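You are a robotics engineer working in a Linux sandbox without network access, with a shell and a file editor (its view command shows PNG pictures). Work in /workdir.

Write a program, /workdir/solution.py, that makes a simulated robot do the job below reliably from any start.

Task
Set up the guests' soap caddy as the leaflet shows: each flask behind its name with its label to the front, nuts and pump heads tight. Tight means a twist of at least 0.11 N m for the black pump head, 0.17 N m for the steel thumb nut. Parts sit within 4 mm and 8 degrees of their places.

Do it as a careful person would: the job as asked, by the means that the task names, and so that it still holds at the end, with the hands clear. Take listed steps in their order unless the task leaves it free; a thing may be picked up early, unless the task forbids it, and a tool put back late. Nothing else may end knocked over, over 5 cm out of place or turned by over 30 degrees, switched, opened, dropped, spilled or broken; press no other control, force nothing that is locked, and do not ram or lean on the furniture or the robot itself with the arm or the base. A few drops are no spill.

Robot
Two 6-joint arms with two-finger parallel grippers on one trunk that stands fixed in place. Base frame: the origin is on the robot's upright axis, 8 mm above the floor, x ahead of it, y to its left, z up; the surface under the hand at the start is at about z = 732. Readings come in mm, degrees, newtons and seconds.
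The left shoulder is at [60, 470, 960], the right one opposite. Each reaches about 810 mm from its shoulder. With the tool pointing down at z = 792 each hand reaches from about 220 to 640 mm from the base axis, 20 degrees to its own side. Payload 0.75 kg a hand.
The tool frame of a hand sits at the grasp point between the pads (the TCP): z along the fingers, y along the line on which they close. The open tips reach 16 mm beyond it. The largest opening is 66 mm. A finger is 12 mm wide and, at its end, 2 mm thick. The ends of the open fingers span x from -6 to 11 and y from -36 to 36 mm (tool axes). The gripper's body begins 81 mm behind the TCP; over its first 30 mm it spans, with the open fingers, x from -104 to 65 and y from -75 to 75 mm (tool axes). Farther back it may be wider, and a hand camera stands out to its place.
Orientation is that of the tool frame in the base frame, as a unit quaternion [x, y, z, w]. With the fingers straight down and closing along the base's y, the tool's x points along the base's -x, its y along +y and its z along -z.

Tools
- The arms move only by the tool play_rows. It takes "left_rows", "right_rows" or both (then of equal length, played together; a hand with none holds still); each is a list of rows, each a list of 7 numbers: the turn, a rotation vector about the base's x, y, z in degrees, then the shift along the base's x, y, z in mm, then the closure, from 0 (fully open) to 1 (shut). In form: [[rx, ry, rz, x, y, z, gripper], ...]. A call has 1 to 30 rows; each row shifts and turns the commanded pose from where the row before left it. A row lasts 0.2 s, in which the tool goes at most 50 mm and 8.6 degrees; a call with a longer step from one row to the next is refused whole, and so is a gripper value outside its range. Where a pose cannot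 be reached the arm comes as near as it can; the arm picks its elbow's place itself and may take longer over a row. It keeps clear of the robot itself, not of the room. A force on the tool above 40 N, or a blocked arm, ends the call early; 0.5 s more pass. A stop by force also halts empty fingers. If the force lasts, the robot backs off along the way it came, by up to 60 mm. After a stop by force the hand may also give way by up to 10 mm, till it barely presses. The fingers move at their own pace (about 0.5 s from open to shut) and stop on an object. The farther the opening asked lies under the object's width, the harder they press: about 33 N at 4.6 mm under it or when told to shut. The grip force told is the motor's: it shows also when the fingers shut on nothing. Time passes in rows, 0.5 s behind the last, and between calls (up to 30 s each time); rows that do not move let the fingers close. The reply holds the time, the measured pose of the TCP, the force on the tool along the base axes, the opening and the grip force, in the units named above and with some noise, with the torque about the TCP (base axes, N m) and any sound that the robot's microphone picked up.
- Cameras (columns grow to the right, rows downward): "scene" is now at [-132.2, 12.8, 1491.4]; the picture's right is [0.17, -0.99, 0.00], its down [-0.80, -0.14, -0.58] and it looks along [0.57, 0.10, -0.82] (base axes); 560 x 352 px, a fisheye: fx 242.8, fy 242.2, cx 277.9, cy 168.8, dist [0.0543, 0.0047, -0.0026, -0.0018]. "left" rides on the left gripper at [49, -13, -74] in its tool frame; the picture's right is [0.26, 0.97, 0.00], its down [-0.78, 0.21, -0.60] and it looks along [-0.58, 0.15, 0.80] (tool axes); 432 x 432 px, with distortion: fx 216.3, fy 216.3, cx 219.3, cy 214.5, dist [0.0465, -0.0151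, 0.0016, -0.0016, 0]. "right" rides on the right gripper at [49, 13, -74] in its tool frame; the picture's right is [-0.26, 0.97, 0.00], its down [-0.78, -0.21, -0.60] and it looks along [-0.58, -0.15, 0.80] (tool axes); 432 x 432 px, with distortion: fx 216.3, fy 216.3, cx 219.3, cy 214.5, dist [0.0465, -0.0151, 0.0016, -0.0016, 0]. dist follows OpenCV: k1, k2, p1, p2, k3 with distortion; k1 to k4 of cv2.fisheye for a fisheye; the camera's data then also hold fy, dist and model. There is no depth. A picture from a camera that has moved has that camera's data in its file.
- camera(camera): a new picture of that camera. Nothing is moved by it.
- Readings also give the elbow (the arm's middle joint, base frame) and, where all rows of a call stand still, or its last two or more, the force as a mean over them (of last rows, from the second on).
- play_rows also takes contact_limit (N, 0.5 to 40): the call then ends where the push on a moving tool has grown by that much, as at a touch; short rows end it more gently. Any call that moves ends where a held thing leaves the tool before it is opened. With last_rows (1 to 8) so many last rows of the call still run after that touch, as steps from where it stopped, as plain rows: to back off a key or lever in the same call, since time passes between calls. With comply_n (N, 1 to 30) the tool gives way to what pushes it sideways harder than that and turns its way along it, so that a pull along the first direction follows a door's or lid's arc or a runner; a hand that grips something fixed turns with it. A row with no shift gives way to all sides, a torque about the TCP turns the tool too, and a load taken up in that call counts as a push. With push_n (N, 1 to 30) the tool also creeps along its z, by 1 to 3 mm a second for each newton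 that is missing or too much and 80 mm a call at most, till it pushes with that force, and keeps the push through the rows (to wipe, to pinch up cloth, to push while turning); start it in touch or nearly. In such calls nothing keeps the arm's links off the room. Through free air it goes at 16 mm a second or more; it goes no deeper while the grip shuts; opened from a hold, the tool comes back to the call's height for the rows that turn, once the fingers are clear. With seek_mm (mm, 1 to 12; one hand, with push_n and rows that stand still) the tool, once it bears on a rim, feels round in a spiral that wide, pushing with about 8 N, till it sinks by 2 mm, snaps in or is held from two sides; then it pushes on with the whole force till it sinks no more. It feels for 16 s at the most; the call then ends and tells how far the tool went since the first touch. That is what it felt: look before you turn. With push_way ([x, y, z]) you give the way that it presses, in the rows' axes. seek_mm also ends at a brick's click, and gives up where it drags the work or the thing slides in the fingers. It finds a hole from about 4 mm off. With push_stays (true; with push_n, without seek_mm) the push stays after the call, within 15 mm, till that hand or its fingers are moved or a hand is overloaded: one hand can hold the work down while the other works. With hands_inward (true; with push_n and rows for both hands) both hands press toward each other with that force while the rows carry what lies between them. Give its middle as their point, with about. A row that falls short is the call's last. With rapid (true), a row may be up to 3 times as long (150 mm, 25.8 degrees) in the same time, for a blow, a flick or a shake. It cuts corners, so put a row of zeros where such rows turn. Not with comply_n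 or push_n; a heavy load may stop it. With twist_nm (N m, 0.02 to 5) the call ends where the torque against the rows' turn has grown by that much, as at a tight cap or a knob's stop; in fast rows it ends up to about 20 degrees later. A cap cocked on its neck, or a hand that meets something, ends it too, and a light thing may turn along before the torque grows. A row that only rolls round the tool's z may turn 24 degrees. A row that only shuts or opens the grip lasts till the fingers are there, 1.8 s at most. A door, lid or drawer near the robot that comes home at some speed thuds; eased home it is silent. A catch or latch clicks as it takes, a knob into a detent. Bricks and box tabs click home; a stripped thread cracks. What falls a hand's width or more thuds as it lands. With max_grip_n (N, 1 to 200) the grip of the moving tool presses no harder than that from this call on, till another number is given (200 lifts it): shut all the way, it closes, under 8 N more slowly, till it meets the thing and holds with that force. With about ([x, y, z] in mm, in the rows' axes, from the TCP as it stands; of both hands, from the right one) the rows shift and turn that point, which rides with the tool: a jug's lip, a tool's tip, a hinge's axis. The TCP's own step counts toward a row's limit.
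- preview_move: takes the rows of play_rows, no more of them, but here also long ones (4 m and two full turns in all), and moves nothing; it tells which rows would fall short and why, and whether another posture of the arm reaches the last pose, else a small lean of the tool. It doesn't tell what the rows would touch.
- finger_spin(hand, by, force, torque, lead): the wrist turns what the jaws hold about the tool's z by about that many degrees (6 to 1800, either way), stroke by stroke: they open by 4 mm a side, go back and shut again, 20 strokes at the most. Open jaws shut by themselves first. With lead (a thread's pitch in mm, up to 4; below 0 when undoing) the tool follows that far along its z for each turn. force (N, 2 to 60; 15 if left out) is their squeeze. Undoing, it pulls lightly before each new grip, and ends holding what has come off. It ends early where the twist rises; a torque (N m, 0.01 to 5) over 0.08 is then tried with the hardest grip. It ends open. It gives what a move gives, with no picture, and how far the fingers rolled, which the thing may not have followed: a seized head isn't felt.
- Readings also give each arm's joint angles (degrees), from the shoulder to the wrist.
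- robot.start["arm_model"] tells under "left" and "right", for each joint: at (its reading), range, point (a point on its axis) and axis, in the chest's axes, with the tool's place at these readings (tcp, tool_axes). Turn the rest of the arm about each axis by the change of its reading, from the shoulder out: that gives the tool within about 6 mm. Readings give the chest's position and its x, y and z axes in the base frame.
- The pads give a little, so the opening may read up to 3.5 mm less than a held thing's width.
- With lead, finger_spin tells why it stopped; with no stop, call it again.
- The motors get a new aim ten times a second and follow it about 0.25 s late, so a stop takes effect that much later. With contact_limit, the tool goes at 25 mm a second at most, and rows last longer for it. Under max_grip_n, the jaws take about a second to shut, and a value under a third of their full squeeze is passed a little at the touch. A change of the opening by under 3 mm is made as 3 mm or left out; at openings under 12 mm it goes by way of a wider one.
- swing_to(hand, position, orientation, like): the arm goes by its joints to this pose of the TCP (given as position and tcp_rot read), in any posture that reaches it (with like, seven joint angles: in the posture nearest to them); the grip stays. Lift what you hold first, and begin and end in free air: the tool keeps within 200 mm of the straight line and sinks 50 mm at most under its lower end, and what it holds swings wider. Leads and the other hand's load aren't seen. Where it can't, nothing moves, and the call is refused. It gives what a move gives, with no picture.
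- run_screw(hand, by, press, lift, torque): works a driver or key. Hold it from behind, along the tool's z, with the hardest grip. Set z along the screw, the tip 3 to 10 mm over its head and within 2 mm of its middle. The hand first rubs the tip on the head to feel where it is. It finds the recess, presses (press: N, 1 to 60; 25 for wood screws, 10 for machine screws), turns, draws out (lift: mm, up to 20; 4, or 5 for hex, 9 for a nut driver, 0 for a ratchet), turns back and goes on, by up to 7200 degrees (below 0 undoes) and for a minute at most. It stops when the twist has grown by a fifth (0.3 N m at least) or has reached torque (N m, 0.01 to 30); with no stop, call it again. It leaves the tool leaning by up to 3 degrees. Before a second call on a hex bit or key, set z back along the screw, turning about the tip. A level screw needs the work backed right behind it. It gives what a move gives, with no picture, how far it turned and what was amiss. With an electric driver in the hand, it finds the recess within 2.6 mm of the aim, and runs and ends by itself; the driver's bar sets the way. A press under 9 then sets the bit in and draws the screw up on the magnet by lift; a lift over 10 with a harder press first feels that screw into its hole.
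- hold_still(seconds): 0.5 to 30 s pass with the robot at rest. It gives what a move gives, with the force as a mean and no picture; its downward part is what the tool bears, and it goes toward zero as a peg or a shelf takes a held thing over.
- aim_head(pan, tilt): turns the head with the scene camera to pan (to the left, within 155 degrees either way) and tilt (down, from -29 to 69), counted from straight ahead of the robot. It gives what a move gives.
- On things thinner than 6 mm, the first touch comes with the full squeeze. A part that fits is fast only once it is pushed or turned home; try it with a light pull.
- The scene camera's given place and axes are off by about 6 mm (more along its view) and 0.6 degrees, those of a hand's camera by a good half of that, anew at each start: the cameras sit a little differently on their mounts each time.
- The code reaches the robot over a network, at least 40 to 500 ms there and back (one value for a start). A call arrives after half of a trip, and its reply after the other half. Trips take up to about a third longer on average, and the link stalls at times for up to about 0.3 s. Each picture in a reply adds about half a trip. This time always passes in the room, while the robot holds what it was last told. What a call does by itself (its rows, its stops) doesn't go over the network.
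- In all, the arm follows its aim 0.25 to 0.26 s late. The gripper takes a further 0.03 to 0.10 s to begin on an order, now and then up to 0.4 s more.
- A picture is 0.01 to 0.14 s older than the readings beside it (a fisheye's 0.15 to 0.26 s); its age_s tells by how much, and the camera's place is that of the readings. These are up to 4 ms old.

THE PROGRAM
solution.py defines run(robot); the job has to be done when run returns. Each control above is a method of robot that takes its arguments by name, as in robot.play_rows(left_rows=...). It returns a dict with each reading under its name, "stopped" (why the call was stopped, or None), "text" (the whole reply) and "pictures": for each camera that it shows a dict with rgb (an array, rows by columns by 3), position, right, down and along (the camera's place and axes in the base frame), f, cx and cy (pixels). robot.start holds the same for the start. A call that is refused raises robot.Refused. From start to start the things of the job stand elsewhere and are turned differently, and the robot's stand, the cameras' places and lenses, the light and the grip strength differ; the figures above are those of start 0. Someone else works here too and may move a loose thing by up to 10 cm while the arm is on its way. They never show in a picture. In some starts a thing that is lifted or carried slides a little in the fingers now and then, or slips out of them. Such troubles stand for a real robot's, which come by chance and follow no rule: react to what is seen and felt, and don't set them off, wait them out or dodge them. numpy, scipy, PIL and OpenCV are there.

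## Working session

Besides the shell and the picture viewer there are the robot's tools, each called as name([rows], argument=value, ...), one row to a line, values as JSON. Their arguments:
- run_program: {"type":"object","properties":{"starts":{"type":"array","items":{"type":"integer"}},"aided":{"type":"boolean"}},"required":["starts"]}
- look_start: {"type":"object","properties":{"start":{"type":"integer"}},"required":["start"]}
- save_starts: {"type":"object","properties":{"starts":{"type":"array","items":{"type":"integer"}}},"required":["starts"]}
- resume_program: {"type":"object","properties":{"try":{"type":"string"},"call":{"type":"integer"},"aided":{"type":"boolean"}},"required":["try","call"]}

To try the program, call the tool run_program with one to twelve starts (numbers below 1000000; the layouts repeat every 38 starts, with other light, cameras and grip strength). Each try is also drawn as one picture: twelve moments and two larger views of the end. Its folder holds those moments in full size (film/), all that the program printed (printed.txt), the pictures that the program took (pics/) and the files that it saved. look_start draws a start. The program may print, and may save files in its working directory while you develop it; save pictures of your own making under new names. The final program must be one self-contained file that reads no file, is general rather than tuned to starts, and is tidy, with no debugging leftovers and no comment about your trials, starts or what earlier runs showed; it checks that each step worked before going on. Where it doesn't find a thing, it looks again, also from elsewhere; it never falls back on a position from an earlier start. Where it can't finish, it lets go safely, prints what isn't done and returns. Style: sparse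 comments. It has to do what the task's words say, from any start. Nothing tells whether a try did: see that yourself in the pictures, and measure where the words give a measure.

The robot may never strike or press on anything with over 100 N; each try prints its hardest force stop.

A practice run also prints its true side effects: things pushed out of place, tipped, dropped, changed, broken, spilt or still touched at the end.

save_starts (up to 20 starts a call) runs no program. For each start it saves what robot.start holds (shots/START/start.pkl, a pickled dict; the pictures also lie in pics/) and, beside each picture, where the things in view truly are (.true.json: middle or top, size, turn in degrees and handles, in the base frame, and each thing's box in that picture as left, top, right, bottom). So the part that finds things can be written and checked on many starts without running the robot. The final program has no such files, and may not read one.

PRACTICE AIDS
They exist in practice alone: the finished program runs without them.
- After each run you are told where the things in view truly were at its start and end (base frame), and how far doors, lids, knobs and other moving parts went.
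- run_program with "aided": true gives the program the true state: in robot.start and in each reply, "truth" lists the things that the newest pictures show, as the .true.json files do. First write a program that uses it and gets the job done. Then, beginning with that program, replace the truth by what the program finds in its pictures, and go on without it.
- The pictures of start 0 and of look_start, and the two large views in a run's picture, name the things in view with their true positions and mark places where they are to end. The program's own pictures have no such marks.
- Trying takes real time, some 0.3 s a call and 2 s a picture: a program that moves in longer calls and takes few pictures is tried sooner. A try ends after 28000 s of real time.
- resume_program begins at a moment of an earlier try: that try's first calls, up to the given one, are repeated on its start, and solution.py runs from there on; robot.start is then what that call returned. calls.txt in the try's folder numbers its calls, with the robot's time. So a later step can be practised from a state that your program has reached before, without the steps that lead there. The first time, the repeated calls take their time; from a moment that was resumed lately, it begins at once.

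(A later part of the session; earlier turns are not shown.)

View /workdir/pics/m.png

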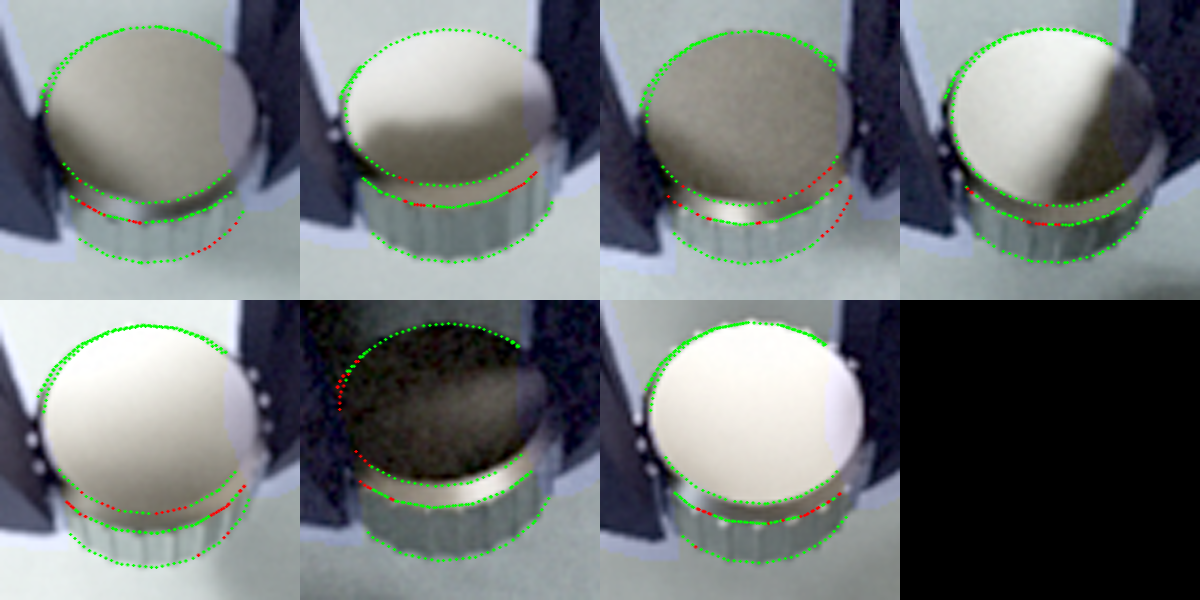

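```bash
cd /workdir; wc -l src/*.py; cat src/10_geometry.py src/20_solids.py src/25_parts.py
```

```text
   141 src/10_geometry.py
    98 src/20_solids.py
   100 src/25_parts.py
   189 src/30_pictures.py
   137 src/40_world.py
   118 src/45_room.py
   225 src/47_plans.py
   114 src/48_search.py
   301 src/50_arms.py
   161 src/60_finder.py
   263 src/70_skills.py
   181 src/80_job.py
  2028 total
"""Sets up the soap caddy: drip dish, flasks, lock plate, thumb nuts, pump heads.

Solid models of the parts are fitted to the edges in the pictures. One Kalman filter holds the
places of the parts and the errors of arms and cameras, and the hands are steered by it.
Lengths are in mm, angles in degrees, poses are 4 x 4 matrices.
"""
import copy
import functools
import itertools
from collections import Counter, namedtuple

import cv2
import numpy as np
from scipy.sparse.csgraph import dijkstra
from scipy.spatial import ConvexHull, cKDTree
from scipy.spatial.transform import Rotation

HANDS = ("left", "right")
RAD = np.pi / 180
BLOCKED = 1e3
norm = np.linalg.norm


# ---------------------------------------------------------------- poses and kinematics

def vec(*numbers):
    return np.array(numbers, float)


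UP = vec(0, 0, 1)
DOWNWARD = np.diag([-1.0, 1.0, -1.0, 1.0])


def unit(v):
    return v / (norm(v, axis=-1, keepdims=True) + 1e-12)


def wrap(angle, period=360):
    return (angle + period / 2) % period - period / 2


def shift(*xyz):
    pose = np.eye(4)
    pose[:3, 3] = np.ravel(xyz)
    return pose


def turn(*rotvec):
    pose = np.eye(4)
    pose[:3, :3] = cv2.Rodrigues(np.ravel(rotvec) * RAD)[0]
    return pose


def spin(angle):
    return turn(0, 0, angle)


def inverse(pose):
    result = np.eye(4)
    result[:3, :3] = pose[:3, :3].T
    result[:3, 3] = -pose[:3, 3] @ pose[:3, :3]
    return result


def apply(pose, points):
    return np.asarray(points) @ pose[:3, :3].T + pose[:3, 3]


def rotvec_of(pose):
    return Rotation.from_matrix(pose[:3, :3]).as_rotvec(degrees=True)


def heading(v):
    return np.arctan2(v[1], v[0]) / RAD


def yaw_of(pose):
    return heading(pose[:3, 0])


def tilt_of(pose):
    return np.arccos(np.clip(pose[2, 2], -1, 1)) / RAD


def nudged(pose, step):
    """The pose turned about its own origin by step[:3] and shifted by step[3:], in outer axes."""
    result = turn(step[:3]) @ pose
    result[:3, 3] = pose[:3, 3] + step[3:]
    return result


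def step_between(start, end):
    return np.r_[rotvec_of(end[:3, :3] @ start[:3, :3].T), end[:3, 3] - start[:3, 3]]


def raised(pose, height):
    return shift(0, 0, height) @ pose


def twists(origin, axes=np.eye(3)):
    """Base-frame twists of turns about the axes through the origin and of shifts along them."""
    result = np.zeros((6, 6))
    result[:3, :3] = axes * RAD
    result[3:, :3] = np.cross(origin, axes.T).T * RAD
    result[3:, 3:] = axes
    return result


SHOULDER = {"left": vec(60, 470, 960), "right": vec(60, -470, 960)}
SIDE = {"left": 1, "right": -1}
UPPER_ARM, FOREARM, HAND_LENGTH, ELBOW_BEND = 305.9, 300.0, 199.7, 11.3
JOINT_LOW, JOINT_HIGH = vec(-150, -95, 32, -165, 15, -167), vec(150, 67, 165, 165, 121, 167)


def joints_for(hand, pose):
    """The six joint angles (signs as on the right arm) for a tool pose, or the nearest to it."""
    wrist = pose[:3, 3] - pose[:3, 2] * HAND_LENGTH - SHOULDER[hand]
    span = min(max(norm(wrist), 60), UPPER_ARM + FOREARM - 0.1)
    slope = np.arctan2(norm(wrist[:2]), wrist[2]) / RAD
    upper = slope - np.arccos((UPPER_ARM ** 2 + span ** 2 - FOREARM ** 2) / (2 * UPPER_ARM * span)) / RAD
    fore = slope + np.arccos((FOREARM ** 2 + span ** 2 - UPPER_ARM ** 2) / (2 * FOREARM * span)) / RAD
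    m = (spin(heading(wrist)) @ turn(0, fore, 0))[:3, :3].T @ pose[:3, :3]
    return vec(heading(wrist), upper - ELBOW_BEND, fore - upper + ELBOW_BEND,
               heading(m[:, 2]), tilt_of(m), heading((-m[2, 0], m[2, 1])))


def arm_frames(hand, q):
    """Frames of the six joints, then the tool's."""
    waist = shift(SHOULDER[hand]) @ spin(q[0])
    upper = waist @ turn(0, q[1] + ELBOW_BEND, 0)
    elbow = upper @ shift(0, 0, UPPER_ARM) @ turn(0, q[2] - ELBOW_BEND, 0)
    fore = elbow @ shift(0, 0, FOREARM) @ spin(q[3])
    wrist = fore @ turn(0, q[4], 0)
    roll = wrist @ spin(q[5])
    return waist, upper, elbow, fore, wrist, roll, roll @ shift(0, 0, HAND_LENGTH)


def joint_twists(frames):
    axes = np.array([frame[:3, k] for frame, k in zip(frames, (2, 1, 1, 2, 1, 2))])
    points = np.array([frame[:3, 3] for frame in frames[:6]])
    return np.hstack([axes, np.cross(points, axes)]).T * RAD
# ---------------------------------------------------------------- solid models

# Brightness range against the table's, then blueness and greenness.
FINISH = {
    "table": (0.6, 1.1, 0, 0),
    "black": (0.0, 0.15, 0, 0),
    "black top": (0.16, 0.5, 0, 0),
    "steel": (0.3, 2.0, -0.2, 0),
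    "silver": (0.3, 2.0, -0.2, 0),
    "knurl": (0.2, 0.59, -0.1, 0),
    "post": (0.2, 0.59, 0, 0),
    "grey": (0.55, 1.6, -0.2, 0),
    "label": (0.7, 1.6, -0.3, 0),
    "paper": (1.11, 2.0, -0.2, 0),
    "teal": (0.1, 0.58, 0.5, 0.35),
    "pink": (0.3, 1.0, -0.5, -0.25),
    "orange": (0.3, 1.0, -1.0, 0),
}
FINISHES = list(FINISH)
TONES = np.array(list(FINISH.values()))
# Weights of brightness, blueness and greenness, and a bias.
TINTS = {"black": (-4, 0, 0, 2.2), "bare": (1.5, 15, 0, 0.1),
         "teal": (0, 0, 12.5, -0.75), "pink": (0, 6, -25, -0.25), "orange": (0, -5, 7.5, -1.6)}


class Solid:
    """A convex body, less some convex holes that open to its outside."""

    def __init__(self, points, finish="black", holes=(), drawn=True, top=None):
        self.points, self.holes, self.drawn = np.asarray(points, float), holes, drawn
        self.finish, self.top = FINISHES.index(finish), FINISHES.index(top or finish)
        hull = ConvexHull(self.points)
        self.planes = np.unique(hull.equations.round(5), axis=0)
        self.middle = (self.points.min(0) + self.points.max(0)) / 2
        self.radius = norm(self.points - self.middle, axis=1).max()
        face, corner = np.nonzero(hull.neighbors > np.arange(len(hull.neighbors))[:, None])
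        sides = hull.equations[np.c_[face, hull.neighbors[face, corner]]]
        ends = np.c_[hull.simplices[face, (corner + 1) % 3], hull.simplices[face, (corner + 2) % 3]]
        bend = np.sum(sides[:, 0, :3] * sides[:, 1, :3], axis=1)
        real = bend < 0.9999
        self.sides, self.ends, self.sharp = sides[real], self.points[ends[real]], bend[real] < 0.6

    def edges(self, eye):
        facing = self.sides[..., :3] @ eye + self.sides[..., 3] > 0
        seen = (facing[:, 0] != facing[:, 1]) | (self.sharp & facing[:, 0])
        return np.concatenate([self.ends[seen]] + [hole.ends[hole.sharp] for hole in self.holes])

    def passage(self, eye, rays):
        """Where rays enter and leave, and through which faces."""
        slope = rays @ self.planes[:, :3].T
        reach = -(self.planes[:, :3] @ eye + self.planes[:, 3]) / (slope + 1e-12)
        entries, exits = np.where(slope < 0, reach, 0), np.where(slope >= 0, reach, np.inf)
        return entries.max(1), exits.min(1), entries.argmax(1), exits.argmin(1)

    def hit(self, eye, rays):
        """Distance along each ray, and the surface's normal there."""
        near, far, face, _ = self.passage(eye, rays)
        normal = self.planes[face, :3]
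        for hole in self.holes:
            start, end, _, wall = hole.passage(eye, rays)
            through = (start < near + 0.02) & (end > near)
            near[through], normal[through] = end[through], -hole.planes[wall[through], :3]
        return np.where(near < far - 0.02, near, np.inf), normal


def box(x, y, z):
    """Corner points; x and y are ranges or half widths."""
    return np.array(list(itertools.product(*[(-k, k) if np.isscalar(k) else k for k in (x, y, z)])), float)


def lathe(profile, x=0.0, y=0.0, sides=20):
    """Points of a body of revolution from (radius, height) pairs."""
    angles = np.arange(sides) * 2 * np.pi / sides
    grow = 2 / (1 + np.cos(np.pi / sides))
    return np.array([(x + grow * r * np.cos(a), y + grow * r * np.sin(a), z) for r, z in profile for a in angles])


def rounded(half_x, half_y, profile):
    """Points of a rectangle that is widened by (radius, height) pairs."""
    return np.array([(sx * (half_x + r * np.cos(a)), sy * (half_y + r * np.sin(a)), z)
                     for r, z in profile for a in np.linspace(0, np.pi / 2, 4) for sx in (-1, 1) for sy in (-1, 1)])


def cast(bodies, eye, rays):
    """For rays from the eye into (solids, pose) bodies: distance, finish and number of the body hit."""
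    depth, finish, owner = np.full(len(rays), np.inf), np.zeros(len(rays), int), np.full(len(rays), -1)
    for number, (solids, pose) in enumerate(bodies):
        local_eye, local_rays = apply(inverse(pose), eye), rays @ pose[:3, :3]
        for solid in solids:
            offset = solid.middle - local_eye
            close = np.nonzero((local_rays @ offset) ** 2 > offset @ offset - solid.radius ** 2)[0]
            if len(close):
                reach, normal = solid.hit(local_eye, local_rays[close])
                nearer = reach < depth[close]
                close = close[nearer]
                depth[close], owner[close] = reach[nearer], number
                finish[close] = np.where(normal[nearer] @ pose[2, :3] > 0.8, solid.top, solid.finish)
    return depth, finish, owner
# ---------------------------------------------------------------- the parts
# In each part's own frame x runs along its length, -y is its front and z is up.

COLOURS = ("teal", "pink", "orange")
FLASKS = tuple(colour + " flask" for colour in COLOURS)
NUTS = ("first nut", "second nut")
PUMPS = ("first pump", "second pump", "third pump")
SLOTS, POSTS, ROW = (-62, 0, 62), (-112, 112), 25.25
BASE, FLOOR, RIM_TOP, POCKET_TOP, POST_TOP, STUD_TOP = 8, 10, 15.5, 44.3, 131, 146
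FLASK_TOP, PLATE_TOP, NUT_TOP, REST_TOP, STAND_TOP = 142, 6, 16, 14, 114

# start: height at which it takes; angle: from there until it is snug; snug, firm: twists in N m that end a stroke.
Thread = namedtuple("Thread", "start pitch angle snug firm")
THREADS = {"nut": Thread(143, 1, 2180, 0.1, 0.25), "pump": Thread(134, 3, 720, 0.12, 0.2)}

# The leaflet's steps; within a step the order is free. yaws: the ways in which a part may face.
Task = namedtuple("Task", "title parts holder local yaws")
STEPS = [[Task("drip dish", ["dish"], "caddy", shift(0, -31.1, FLOOR), (0, 180))],
         [Task(flask, [flask], "caddy", shift(x, ROW, FLOOR), (0,)) for flask, x in zip(FLASKS, SLOTS)],
         [Task("lock plate", ["plate"], "caddy", shift(0, ROW, POST_TOP), (0, 180))],
         [Task(side + " thumb nut", NUTS, "caddy", shift(x, ROW, THREADS["nut"].start), range(0, 360, 30))
          for side, x in zip(HANDS, POSTS)],
         [Task("pump head on the " + flask, PUMPS, flask, shift(0, 0, THREADS["pump"].start), (3,)) for flask in FLASKS]]


def caddy_solids():
    def walls(outer, inner, height):
        return Solid(box(*outer, (1, height)), holes=[Solid(box(*inner, (1, height)))], top="black top")

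    solids = [Solid(box(126, 55, (0, BASE))), walls((89.5, (-54, -8)), (86.5, (-51, -11.3)), RIM_TOP)]
    for x, colour in zip(SLOTS, COLOURS):
        solids.append(walls(*[((x - k, x + k), (ROW - k, ROW + k)) for k in (26.6, 24.6)], POCKET_TOP))
        solids.append(Solid(box((x - 23.5, x + 23.5), (ROW - 26.8, ROW - 26.6), (36, 43.3)), colour, drawn=False))
    for x in POSTS:
        solids.append(Solid(lathe([(6.1, 1), (6.1, POST_TOP - 0.7)], x, ROW), "post", top="silver"))
        solids.append(Solid(lathe([(2.6, POST_TOP - 3), (2.6, STUD_TOP)], x, ROW, 12), "post", top="silver"))
    return solids


def flask_solids(colour):
    body = np.r_[rounded(16, 16, [(4.5, 0), (6.5, 3), (6.5, 111), (5.2, 115)]), rounded(8, 8, [(5, 121.5)])]
    return [Solid(body, colour),
            Solid(lathe([(11.9, 119), (11.9, FLASK_TOP - 0.3)]), colour),
            Solid(lathe([(9, FLASK_TOP - 3), (9, FLASK_TOP - 0.1)])),
            Solid(box(17.6, (-22.7, -20), (44, 100)), "label")]


def pump_solids():
    ring = lathe([(2.8, 0)], sides=8)[:, [0, 2, 1]]
    knee = ring + [0, -23.3, 42.3]
    return [Solid(lathe([(15.9, 0), (15.9, 14.2), (5, 24)])),
            Solid(lathe([(3.6, 22), (3.6, 39)], sides=10)),
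            Solid(lathe([(10.4, 37.3), (10.4, 46.2), (8.9, 47.7)])),
            Solid(np.r_[ring + [0, -5, 42.8], knee]),
            Solid(np.r_[knee, apply(turn(45, 0, 0), 0.85 * ring) + [0, -28.2, 38.6]]),
            Solid(lathe([(2.1, -98), (2.1, 0)], sides=8), "grey")]


def finger_solids():
    """The finger on the tool's +y side when the jaws are shut."""
    knuckle = box((-22.2, 20.3), (6, 24.8), (-39.8,))
    bulge = [(16.8 + 10.3 * np.cos(a), y, -49 + 10.3 * np.sin(a))
             for a in np.linspace(-np.pi / 2, np.pi / 4, 6) for y in (7.8, 26.2)]
    return [Solid(np.r_[box((-1, 8.6), (0.4, 0.6), (16.3,)), knuckle]),
            Solid(np.r_[knuckle, box((-27.8,), (7.8, 26.3), (-56.6,)), bulge], drawn=False),
            Solid(box((-17.9, 18.8), (7.8, 26.3), (-71.7, -56.6)), drawn=False)]


SHAPES = {
    "caddy": caddy_solids(),
    "dish": [Solid(rounded(80, 13, [(5, 13.2), (5, 13.5)]), "table", top="steel"),
             Solid(rounded(80, 13, [(4.95, 0), (4.95, 13.3)]), "table", drawn=False)],
    "plate": [Solid(box(124, 21.1, (0, PLATE_TOP)), "table", top="silver", holes=[
        Solid(lathe([(r, 0), (r, PLATE_TOP)], x)) for r, places in ((13.5, SLOTS), (3.7, POSTS)) for x in places])],
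    "rest": [Solid(box((x - 5, x + 5), 26, (0, REST_TOP - 0.5)), "table") for x in (-90, 90)]
    + [Solid(box(86, 6, (0, 4)), "table")],
    "stand": [Solid(box(95, 40, (0, 5)), "grey"), Solid(box(89, 15.3, (106, STAND_TOP)), "grey"),
              Solid(box((-89, -84), 15, (1, 108)), "grey"), Solid(box((84, 89), 15, (1, 108)), "grey")],
    "leaflet": [Solid(np.r_[box(210, (-96.5, -93), (3,)), box(210, (57, 60), (265,))], "paper"),
                Solid(np.r_[box(200, (-90, 96.5), (0,)), box(200, (55,), (250,))], "grey", drawn=False)],
    **{flask: flask_solids(colour) for flask, colour in zip(FLASKS, COLOURS)},
    **dict.fromkeys(NUTS, [Solid(lathe([(11.5, 6), (11.5, NUT_TOP - 1), (10.85, NUT_TOP)]), "knurl", top="silver"),
                           Solid(lathe([(7.3, 0), (7.3, 6.5)]), "knurl")]),
    **dict.fromkeys(PUMPS, pump_solids()),
}
LYING = {"pump": [shift(0, 0, 18) @ turn(0, 99, 0) @ spin(roll) for roll in (20, 160)],
         "flask": [shift(0, 0, 22.5) @ turn(0, 90, 0) @ spin(roll) for roll in range(0, 360, 90)]}
FINGERS = {side: [Solid(s.points * [1, side, 1], drawn=s.drawn) for s in finger_solids()] for side in (-1, 1)}
HAND = [Solid(box(22, 75, (-108, -79))), Solid(box((-38, 24), 27, (-230, -81))), Solid(box((-106, -35), 23, (-135, -100))),
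        Solid(np.r_[box((20, 65), 28, (-111, -81)), box((42, 56), 22, (-72,))])]
LINK = [Solid(box(35, 35, (-30, 330)))]
PLATFORM = [Solid(box((-200, 175), 610, (770, 834)))]
CAMERA_MOUNT = {"left": shift(48.3, -12.55, -74.45) @ turn(-31.2, -23.98, 72.4),
                "right": shift(49.5, 13.3, -73.35) @ turn(-25.72, -33.3, 100.8)}
FULL_OPENING = 66
PAD = vec(3.5, 0, 8)


def finger_bodies(tool, opening):
    return [(solids, tool @ shift(0, side * opening / 2, 0)) for side, solids in FINGERS.items()]
```

```bash
cd /workdir; cat src/30_pictures.py src/40_world.py
```

```text
# ---------------------------------------------------------------- pictures and their edges

def sample(image, pixels):
    flat = np.asarray(pixels, np.float32).reshape(-1, 2)
    padded = np.resize(flat, (len(flat) // 1024 + 1, 1024, 2))
    values = cv2.remap(image, padded, None, cv2.INTER_LINEAR, borderMode=cv2.BORDER_CONSTANT)
    return values.reshape((-1,) + image.shape[2:])[:len(flat)].reshape(np.shape(pixels)[:-1] + image.shape[2:])


class Picture:
    def __init__(self, camera, data, readings):
        self.camera, self.readings, self.rgb = camera, readings, np.asarray(data["rgb"])[..., :3].astype(np.float32)
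        self.given_pose = shift(data["position"])
        axes = np.array([data["right"], data["down"], data["along"]]).T
        self.given_pose[:3, :3] = Rotation.from_matrix(axes).as_matrix()
        self.pose = self.given_pose
        self.focal, self.centre = vec(data["f"], data.get("fy", data["f"])), vec(data["cx"], data["cy"])
        self.fisheye, self.lens = data.get("model") == "fisheye", np.array(data.get("dist", np.zeros(5)), float)
        red, green, blue = np.moveaxis(self.rgb / self.table_colour().astype(np.float32), 2, 0)
        light = (red + green + blue) / 3
        hues = cv2.GaussianBlur(np.dstack([blue - red, green - (red + blue) / 2, light + 0.3]), (0, 0), 0.9)
        self.tone = np.dstack([cv2.GaussianBlur(light, (0, 0), 0.6), hues[..., :2] / hues[..., 2:]])
        self.slopes = [cv2.Scharr(self.tone, cv2.CV_32F, *order) / 32 for order in ((1, 0), (0, 1))]
        self.grain = 0.004 + 2 * float(np.median(np.abs(self.slopes[0][..., 0])))
        self.free = np.zeros(self.rgb.shape[:2], np.float32)
        self.free[3:-3, 3:-3] = 1

    def table_colour(self):
        """The table is the bluest of the large, light and even areas."""
        small = cv2.resize(self.rgb, None, fx=0.25, fy=0.25, interpolation=cv2.INTER_AREA)
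        light = small.mean(2)
        even = cv2.morphologyEx(light, cv2.MORPH_GRADIENT, np.ones((3, 3))) < 0.15 * light
        colours = small[even & (light > 45) & (small[..., 0] > 0.5 * small[..., 1]) & (small.max(2) < 252)]
        if len(colours) < 20:
            return vec(130, 145, 155)
        blueness = colours[:, 2] / colours[:, 0]
        return np.median(colours[blueness >= 0.92 * np.percentile(blueness, 95)], axis=0)

    def to_pixels(self, local):
        if self.fisheye:
            off = norm(local[..., :2], axis=-1) + 1e-9
            angle = np.arctan2(off, local[..., 2])
            bent = local[..., :2] * (angle * np.polyval(np.r_[self.lens[::-1], 1], angle ** 2) / off)[..., None]
        else:
            flat = np.clip(local[..., :2] / np.maximum(local[..., 2:], 1.0), -1.35, 1.35)
            x, y = flat[..., 0], flat[..., 1]
            k1, k2, p1, p2, k3 = self.lens
            r2 = x * x + y * y
            gain = 1 + r2 * (k1 + r2 * (k2 + r2 * k3)) + 2 * (p1 * y + p2 * x)
            bent = np.stack([x * gain + p2 * r2, y * gain + p1 * r2], axis=-1)
        return bent * self.focal + self.centre

    def project(self, points):
        return self.to_pixels(apply(inverse(self.pose), points))

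    def rays(self, pixels):
        flat = ((np.asarray(pixels, float) - self.centre) / self.focal).reshape(-1, 1, 2)
        undo = cv2.fisheye.undistortPoints if self.fisheye else cv2.undistortPoints
        flat = undo(flat, np.eye(3), self.lens).reshape(-1, 2)
        return unit(np.c_[flat, np.ones(len(flat))]) @ self.pose[:3, :3].T

    def shows(self, points):
        ahead = unit(points - self.pose[:3, 3]) @ self.pose[:3, 2] > 0.4
        return ahead & (sample(self.free, self.project(points)) > 0.99)

    def tint(self, finish):
        """From 0 to 1, how much each pixel looks like a finish."""
        return np.clip(self.tone @ np.float32(TINTS[finish][:3]) + TINTS[finish][3], 0, 1)

    def cover(self, bodies, rim):
        hidden = np.zeros(self.free.shape, np.uint8)
        for solids, pose in bodies:
            for solid in solids:
                local = apply(inverse(self.pose) @ pose, solid.points)
                pixels = local[:, :2] / np.maximum(local[:, 2:], 1) * self.focal * 1.015 + self.centre
                cv2.fillConvexPoly(hidden, cv2.convexHull(pixels.round().astype(np.int32)), 1)
        self.free *= 1 - cv2.dilate(hidden, np.ones((2 * rim + 1,) * 2))


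class Outline:
    """Points on the edges that the first of the bodies should show in a picture."""

    def __init__(self, picture, bodies, count=1):
        eye, pixel = picture.pose[:3, 3], 1 / picture.focal[0]
        ends = np.concatenate([apply(pose, solid.edges(apply(inverse(pose), eye)))
                               for solids, pose in bodies[:count] for solid in solids if solid.drawn])
        lengths = norm(unit(ends[:, 0] - eye) - unit(ends[:, 1] - eye), axis=1) / pixel
        self.spacing = np.clip(lengths.sum() / 700, 1.5, 5)
        marks = np.arange(self.spacing / 2, lengths.sum() - 1e-6, self.spacing)
        edge = np.searchsorted(np.cumsum(lengths), marks)
        ways = ends[edge, 0] - ends[edge, 1]
        points = ends[edge, 1] + ways * ((np.cumsum(lengths)[edge] - marks) / lengths[edge])[:, None]
        keep = picture.shows(points)
        points, ways = points[keep], ways[keep]
        rays = unit(points - eye)
        across = unit(np.cross(rays, ways))
        probes = np.concatenate([unit(rays + k * pixel * across) for k in (0, -1, 1)])
        depth, finish, _ = (k.reshape(3, -1) for k in cast(bodies, eye, probes))
        keep = (depth[0] > norm(points - eye, axis=1) - 1.5) & (finish[1] != finish[2])
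        before, after = TONES[finish[1, keep]], TONES[finish[2, keep]]
        brighter = (after[:, 0] > before[:, 1]) * 1.0 - (before[:, 0] > after[:, 1])
        self.contrast = np.c_[brighter, 1.5 * unit(after[:, 2:] - before[:, 2:])].astype(np.float32)
        self.shiny = np.isin(finish[1:, keep], [FINISHES.index("silver"), FINISHES.index("post")]).any(0)
        self.picture, self.points = picture, points[keep]
        self.pixels = picture.project(self.points)
        self.motion = np.stack([picture.project(self.points + 0.01 * k) - self.pixels for k in np.eye(3)], axis=2) * 100
        along = unit(np.einsum("nij,nj->ni", self.motion, ways[keep]))
        self.normals = np.c_[-along[:, 1], along[:, 0]].astype(np.float32)
        pull = np.einsum("ni,nij->nj", self.normals, self.motion)
        self.by_twist = np.c_[np.cross(self.points, pull), pull]

    def response(self, offsets, chosen=slice(None)):
        """How well the picture shows each point's edge at its pixel + offsets[..., point, :]."""
        dx, dy = (sample(slope, self.pixels[chosen] + offsets) for slope in self.picture.slopes)
        nx, ny, contrast = self.normals[chosen, :1], self.normals[chosen, 1:], self.contrast[chosen]
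        across, along = dx * nx + dy * ny, dy * nx - dx * ny
        strength, askew = (np.einsum("...nc,nc->...n", k, contrast) for k in (across, along))
        strength = np.maximum(strength, 0)
        either_way = np.clip(np.abs(across[..., 0]) - np.abs(along[..., 0]), 0, 1.5 * strength + self.shiny[chosen])
        return strength + either_way * (contrast[:, 0] == 0), np.abs(askew)

    def candidates(self, reach):
        """Offsets along the normals of up to four edges near each point, and their credibility."""
        steps = np.arange(-reach - 0.5, reach + 0.6, 0.5)
        strength, askew = (k.T for k in self.response(steps[:, None, None] * self.normals))
        left, middle, right = strength[:, :-2], strength[:, 1:-1], strength[:, 2:]
        clear = np.maximum(middle - askew[:, 1:-1] - self.picture.grain, 0) * ((middle >= left) & (middle > right))
        offsets = steps[1:-1] + np.clip(0.25 * (right - left) / np.maximum(2 * middle - left - right, 1e-9), -0.3, 0.3)
        credit = clear / (clear + self.picture.grain + 0.15 * clear.max(1, keepdims=True))
        best = np.argsort(-credit, axis=1)[:, :4]
        return np.take_along_axis(offsets, best, 1), np.take_along_axis(credit, best, 1)

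    def search(self, spread):
        """The best match among the twists spread @ z, where z is standard normal."""
        chosen, rng = slice(None, None, len(self.points) // 130 + 1), np.random.default_rng(0)
        levers = np.cross(np.eye(3), self.points[chosen, None]).transpose(0, 2, 1)
        moves = np.concatenate([self.motion[chosen] @ levers, self.motion[chosen]], axis=2) @ spread
        _, sizes, ways = np.linalg.svd(moves.reshape(-1, 6) / np.sqrt(len(moves)), full_matrices=False)
        if sizes[0] < 1.3:
            return np.zeros(6)
        ways, sizes = ways[sizes > 0.6], sizes[sizes > 0.6]
        cell = 1.5 if sizes[0] > 8 else 1.0
        half = int(min(3 * sizes[0] + 3, 60) / cell)
        grid = np.stack(np.mgrid[-half:half + 1, -half:half + 1], axis=-1) * cell
        strength, askew = self.response(grid[:, :, None], chosen)
        clear = np.maximum(strength - 1.5 * askew - self.picture.grain, 0)
        table = (clear / (clear + 0.03)).astype(np.float32)
        moves = (moves @ ways.T / cell).astype(np.float32)
        tries = np.r_[np.zeros((1, len(sizes))), rng.normal(size=(int(min(60 * sizes[0] ** 2, 6000)), len(sizes))) * 1.2]
        for slack, kept in ((3, 60), (1, 30), (0, 15), (0, 1)):
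            slack = min(slack, int(sizes[0] / 3))
            loose = cv2.dilate(table, np.ones((2 * slack + 1,) * 2)).reshape(table.shape)
            i, j = (np.clip(np.rint(tries @ moves[:, k].T).astype(int) + half, 0, 2 * half) for k in (0, 1))
            score = loose[i, j, np.arange(len(moves))].mean(1) - 0.004 * np.sum(tries ** 2, axis=1)
            best = tries[np.argsort(-score)[:kept]]
            jitter = np.minimum((slack + 0.7) * cell / sizes, 1) / np.sqrt(len(sizes)) * 1.3
            tries = np.r_[best, np.repeat(best, 30, axis=0) + rng.normal(size=(30 * len(best), len(sizes))) * jitter]
        return best[0] @ ways


class Match:
    """Fits the first bodies to a picture's edges by a move of the frame, whose covariance is doubt."""

    def __init__(self, picture, bodies, frame, doubt, count=1):
        self.score, self.length, self.pose, self.surprise = 0.0, 0.0, frame, 0.0
        root, axes = np.linalg.cholesky(doubt + 1e-6 * np.eye(6)), twists(frame[:3, 3], frame[:3, :3])
        outline = Outline(picture, bodies, count)
        if len(outline.points) < 8:
            return
        z = outline.search(axes @ root)
        for reach, widths in ((4, (1.8, 1.5, 1.2, 1.0)), (2, (0.9, 0.8, 0.7, 0.7))):
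            moved = frame @ nudged(np.eye(4), root @ z) @ inverse(frame)
            outline = Outline(picture, [(s, moved @ pose) for s, pose in bodies[:count]] + bodies[count:], count)
            if len(outline.points) < 8:
                return
            offsets, credit = outline.candidates(reach)
            slopes = outline.by_twist @ twists((moved @ frame)[:3, 3], frame[:3, :3])
            offsets = offsets + (slopes @ root @ z)[:, None]
            for width in widths:
                shares = credit * np.exp(-0.5 * ((offsets - (slopes @ root @ z)[:, None]) / width) ** 2)
                total = shares.sum(1)
                self.agreement = total / (total + 0.15)
                # Neighbouring points err alike, so a whole outline counts as a few dozen measurements.
                weights = self.agreement / (0.6 * width) ** 2 * min(outline.spacing / 8, 30 / len(total))
                self.information = slopes.T @ (slopes * weights[:, None])
                self.evidence = slopes.T @ (weights * (shares * offsets).sum(1) / (total + 1e-9))
                z = np.linalg.solve(np.eye(6) + root.T @ self.information @ root, root.T @ self.evidence)
        self.outline, self.pose, self.surprise = outline, frame @ nudged(np.eye(4), root @ z), norm(z)
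        self.score, self.length = self.agreement.mean(), len(outline.points) * outline.spacing
# ---------------------------------------------------------------- where everything is

FREE = 1e3
ARM_DOUBT = vec(1, 0.8, 0.8, 3, 1.3, 1.5, 0.5, 0.5, 0.5, 4, 4, 4)
HAND_DOUBT = vec(0.25, 0.25, 0.2, 0.8, 0.8, 0.8)


class World:
    """A Kalman filter over a tree of frames. Each frame has six errors: turns and shifts in its own axes."""

    def __init__(self):
        names = ["table", "scene camera", *SHAPES]
        names += [hand + piece for hand in HANDS for piece in (" joints", " shoulder", "", " camera")]
        self.slot = {name: slice(6 * k, 6 * k + 6) for k, name in enumerate(names)}
        self.covariance = np.zeros((6 * len(names),) * 2)
        self.local, self.parent = {}, {}
        self.offsets = {hand: np.zeros(6) for hand in HANDS}
        self.reading, self.bent, self.labels, self.table_edge = {}, {}, {}, None
        self.place("table", shift(0, 0, 735), (0.03, 0.03, 0.01, 0.01, 0.01, 12))
        for hand in HANDS:
            self.place(hand + " shoulder", shift(SHOULDER[hand]), ARM_DOUBT[6:])
            self.place(hand + " joints", np.eye(4), ARM_DOUBT[:6], hand + " shoulder")
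            self.place(hand, np.eye(4), HAND_DOUBT, hand + " joints")
            self.place(hand + " camera", CAMERA_MOUNT[hand], (0.4, 0.4, 0.4, 2.5, 2.5, 4.5), hand)

    def place(self, name, local, doubt, parent=None):
        slot = self.slot[name]
        self.local[name], self.parent[name] = local, parent
        self.covariance[slot], self.covariance[:, slot] = 0, 0
        self.covariance[slot, slot] = np.diag(np.square(doubt))

    def forget(self, name):
        for child in self.children(name):
            self.forget(child)
        for record in (self.local, self.parent, self.labels):
            record.pop(name, None)

    def state(self):
        return copy.deepcopy(vars(self))

    def restore(self, state):
        vars(self).update(copy.deepcopy(state))

    def things(self):
        return [name for name in SHAPES if name in self.local]

    def children(self, name):
        return [thing for thing in self.things() if self.parent[thing] == name]

    def pose(self, name, seen_from=None):
        pose = self.pose(self.parent[name]) @ self.local[name] if name else np.eye(4)
        return inverse(self.pose(seen_from)) @ pose if seen_from else pose

    def gain(self, name):
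        """The frame's twist for each error."""
        if name is None:
            return np.zeros((6, len(self.covariance)))
        gain, pose = self.gain(self.parent[name]), self.pose(name)
        gain[:, self.slot[name]] = self.bent[name] if name in self.bent else twists(pose[:3, 3], pose[:3, :3])
        return gain

    def relative_gain(self, name, other, frame):
        return np.linalg.solve(twists(frame[:3, 3], frame[:3, :3]), self.gain(name) - self.gain(other))

    def doubt(self, name, other, frame):
        gain = self.relative_gain(name, other, frame)
        return gain @ self.covariance @ gain.T

    def attach(self, name, parent):
        change = np.eye(len(self.covariance))
        change[self.slot[name]] = self.relative_gain(name, parent, self.pose(name))
        self.covariance = change @ self.covariance @ change.T
        self.local[name], self.parent[name] = self.pose(name, parent), parent

    def note_label(self, flask, signs):
        """Adds up the signs of a label on a flask's four faces, and makes the likeliest face its front."""
        signs = self.labels.get(flask, vec(0.01, 0, 0, 0)) + signs
        face, change, slot = signs.argmax(), np.eye(len(self.covariance)), self.slot[flask]
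        change[slot, slot] = np.kron(np.eye(2), spin(-90 * face)[:3, :3])
        self.covariance = change @ self.covariance @ change.T
        self.local[flask], self.labels[flask] = self.local[flask] @ spin(90 * face), np.roll(signs, -face)

    def loosen(self, name, doubt):
        """Allows for an unseen move of a thing: about the pads in the tool's axes if it is held, else in the base's."""
        own, parent = self.pose(name), self.parent[name]
        frame = self.pose(parent) @ shift(PAD) if parent in HANDS else shift(own[:3, 3])
        spread = np.linalg.solve(twists(own[:3, 3], own[:3, :3]), twists(frame[:3, 3], frame[:3, :3])) * doubt
        self.covariance[self.slot[name], self.slot[name]] += spread @ spread.T

    def correct(self, gain, information, evidence):
        """Takes in a measurement of gain @ errors, in information form."""
        cross = self.covariance @ gain.T
        weight = cross @ np.linalg.inv(np.eye(len(gain)) + information @ gain @ cross)
        self.covariance -= weight @ information @ cross.T
        self.covariance = (self.covariance + self.covariance.T) / 2
        errors = weight @ evidence
        for name in self.local:
            step = errors[self.slot[name]]
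            self.local[name] = self.local[name] @ shift(step[3:]) @ turn(step[:3])
        for hand in HANDS:
            self.offsets[hand] += errors[self.slot[hand + " joints"]]
            self.read(hand, self.reading[hand])

    def pin(self, name, other, local, doubt):
        """Takes in that the thing has this pose in the other's frame, with these doubts along the pose's axes."""
        step = step_between(inverse(local) @ self.pose(name, other), np.eye(4))
        frame = self.pose(other) @ local @ shift(-step[3:])
        information = np.diag(1 / np.square(doubt))
        self.correct(self.relative_gain(name, other, frame), information, information @ step)

    def read(self, hand, reading):
        """Takes in a new reading; the part of the hand's error that no offset explains changes with the way gone."""
        way = step_between(self.reading.get(hand, reading), reading)
        kept, slot = np.exp(-norm(way[:3]) / 90 - norm(way[3:]) / 300), self.slot[hand]
        self.covariance[slot] *= kept
        self.covariance[:, slot] *= kept
        self.covariance[slot, slot] += np.diag(HAND_DOUBT ** 2) * (1 - kept ** 2)
        self.local[hand] = nudged(np.eye(4), kept * step_between(np.eye(4), self.local[hand]))
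        joints = joints_for(hand, reading)
        frames = arm_frames(hand, joints + self.offsets[hand])
        self.local[hand + " joints"] = shift(-SHOULDER[hand]) @ frames[-1] @ inverse(arm_frames(hand, joints)[-1]) @ reading
        self.reading[hand], self.bent[hand + " joints"] = reading, joint_twists(frames)

    def joints_at(self, hand, tool):
        """What the joints read when the tool truly has this pose."""
        plain = shift(SHOULDER[hand]) @ inverse(self.local[hand + " shoulder"]) @ tool @ inverse(self.local[hand])
        return joints_for(hand, plain) - self.offsets[hand]

    def tool_at(self, hand, joints):
        plain = arm_frames(hand, joints + self.offsets[hand])[-1]
        return self.local[hand + " shoulder"] @ shift(-SHOULDER[hand]) @ plain @ self.local[hand]

    def strain(self, hand, tool):
        """A cost that grows near the joints' limits."""
        joints = self.joints_at(hand, tool)
        margin = np.minimum(joints - JOINT_LOW, JOINT_HIGH - joints)
        return BLOCKED if margin.min() < 0 else np.sum(np.maximum(1 - margin / vec(5, 6, 16, 10, 10, 6), 0) ** 2)
```

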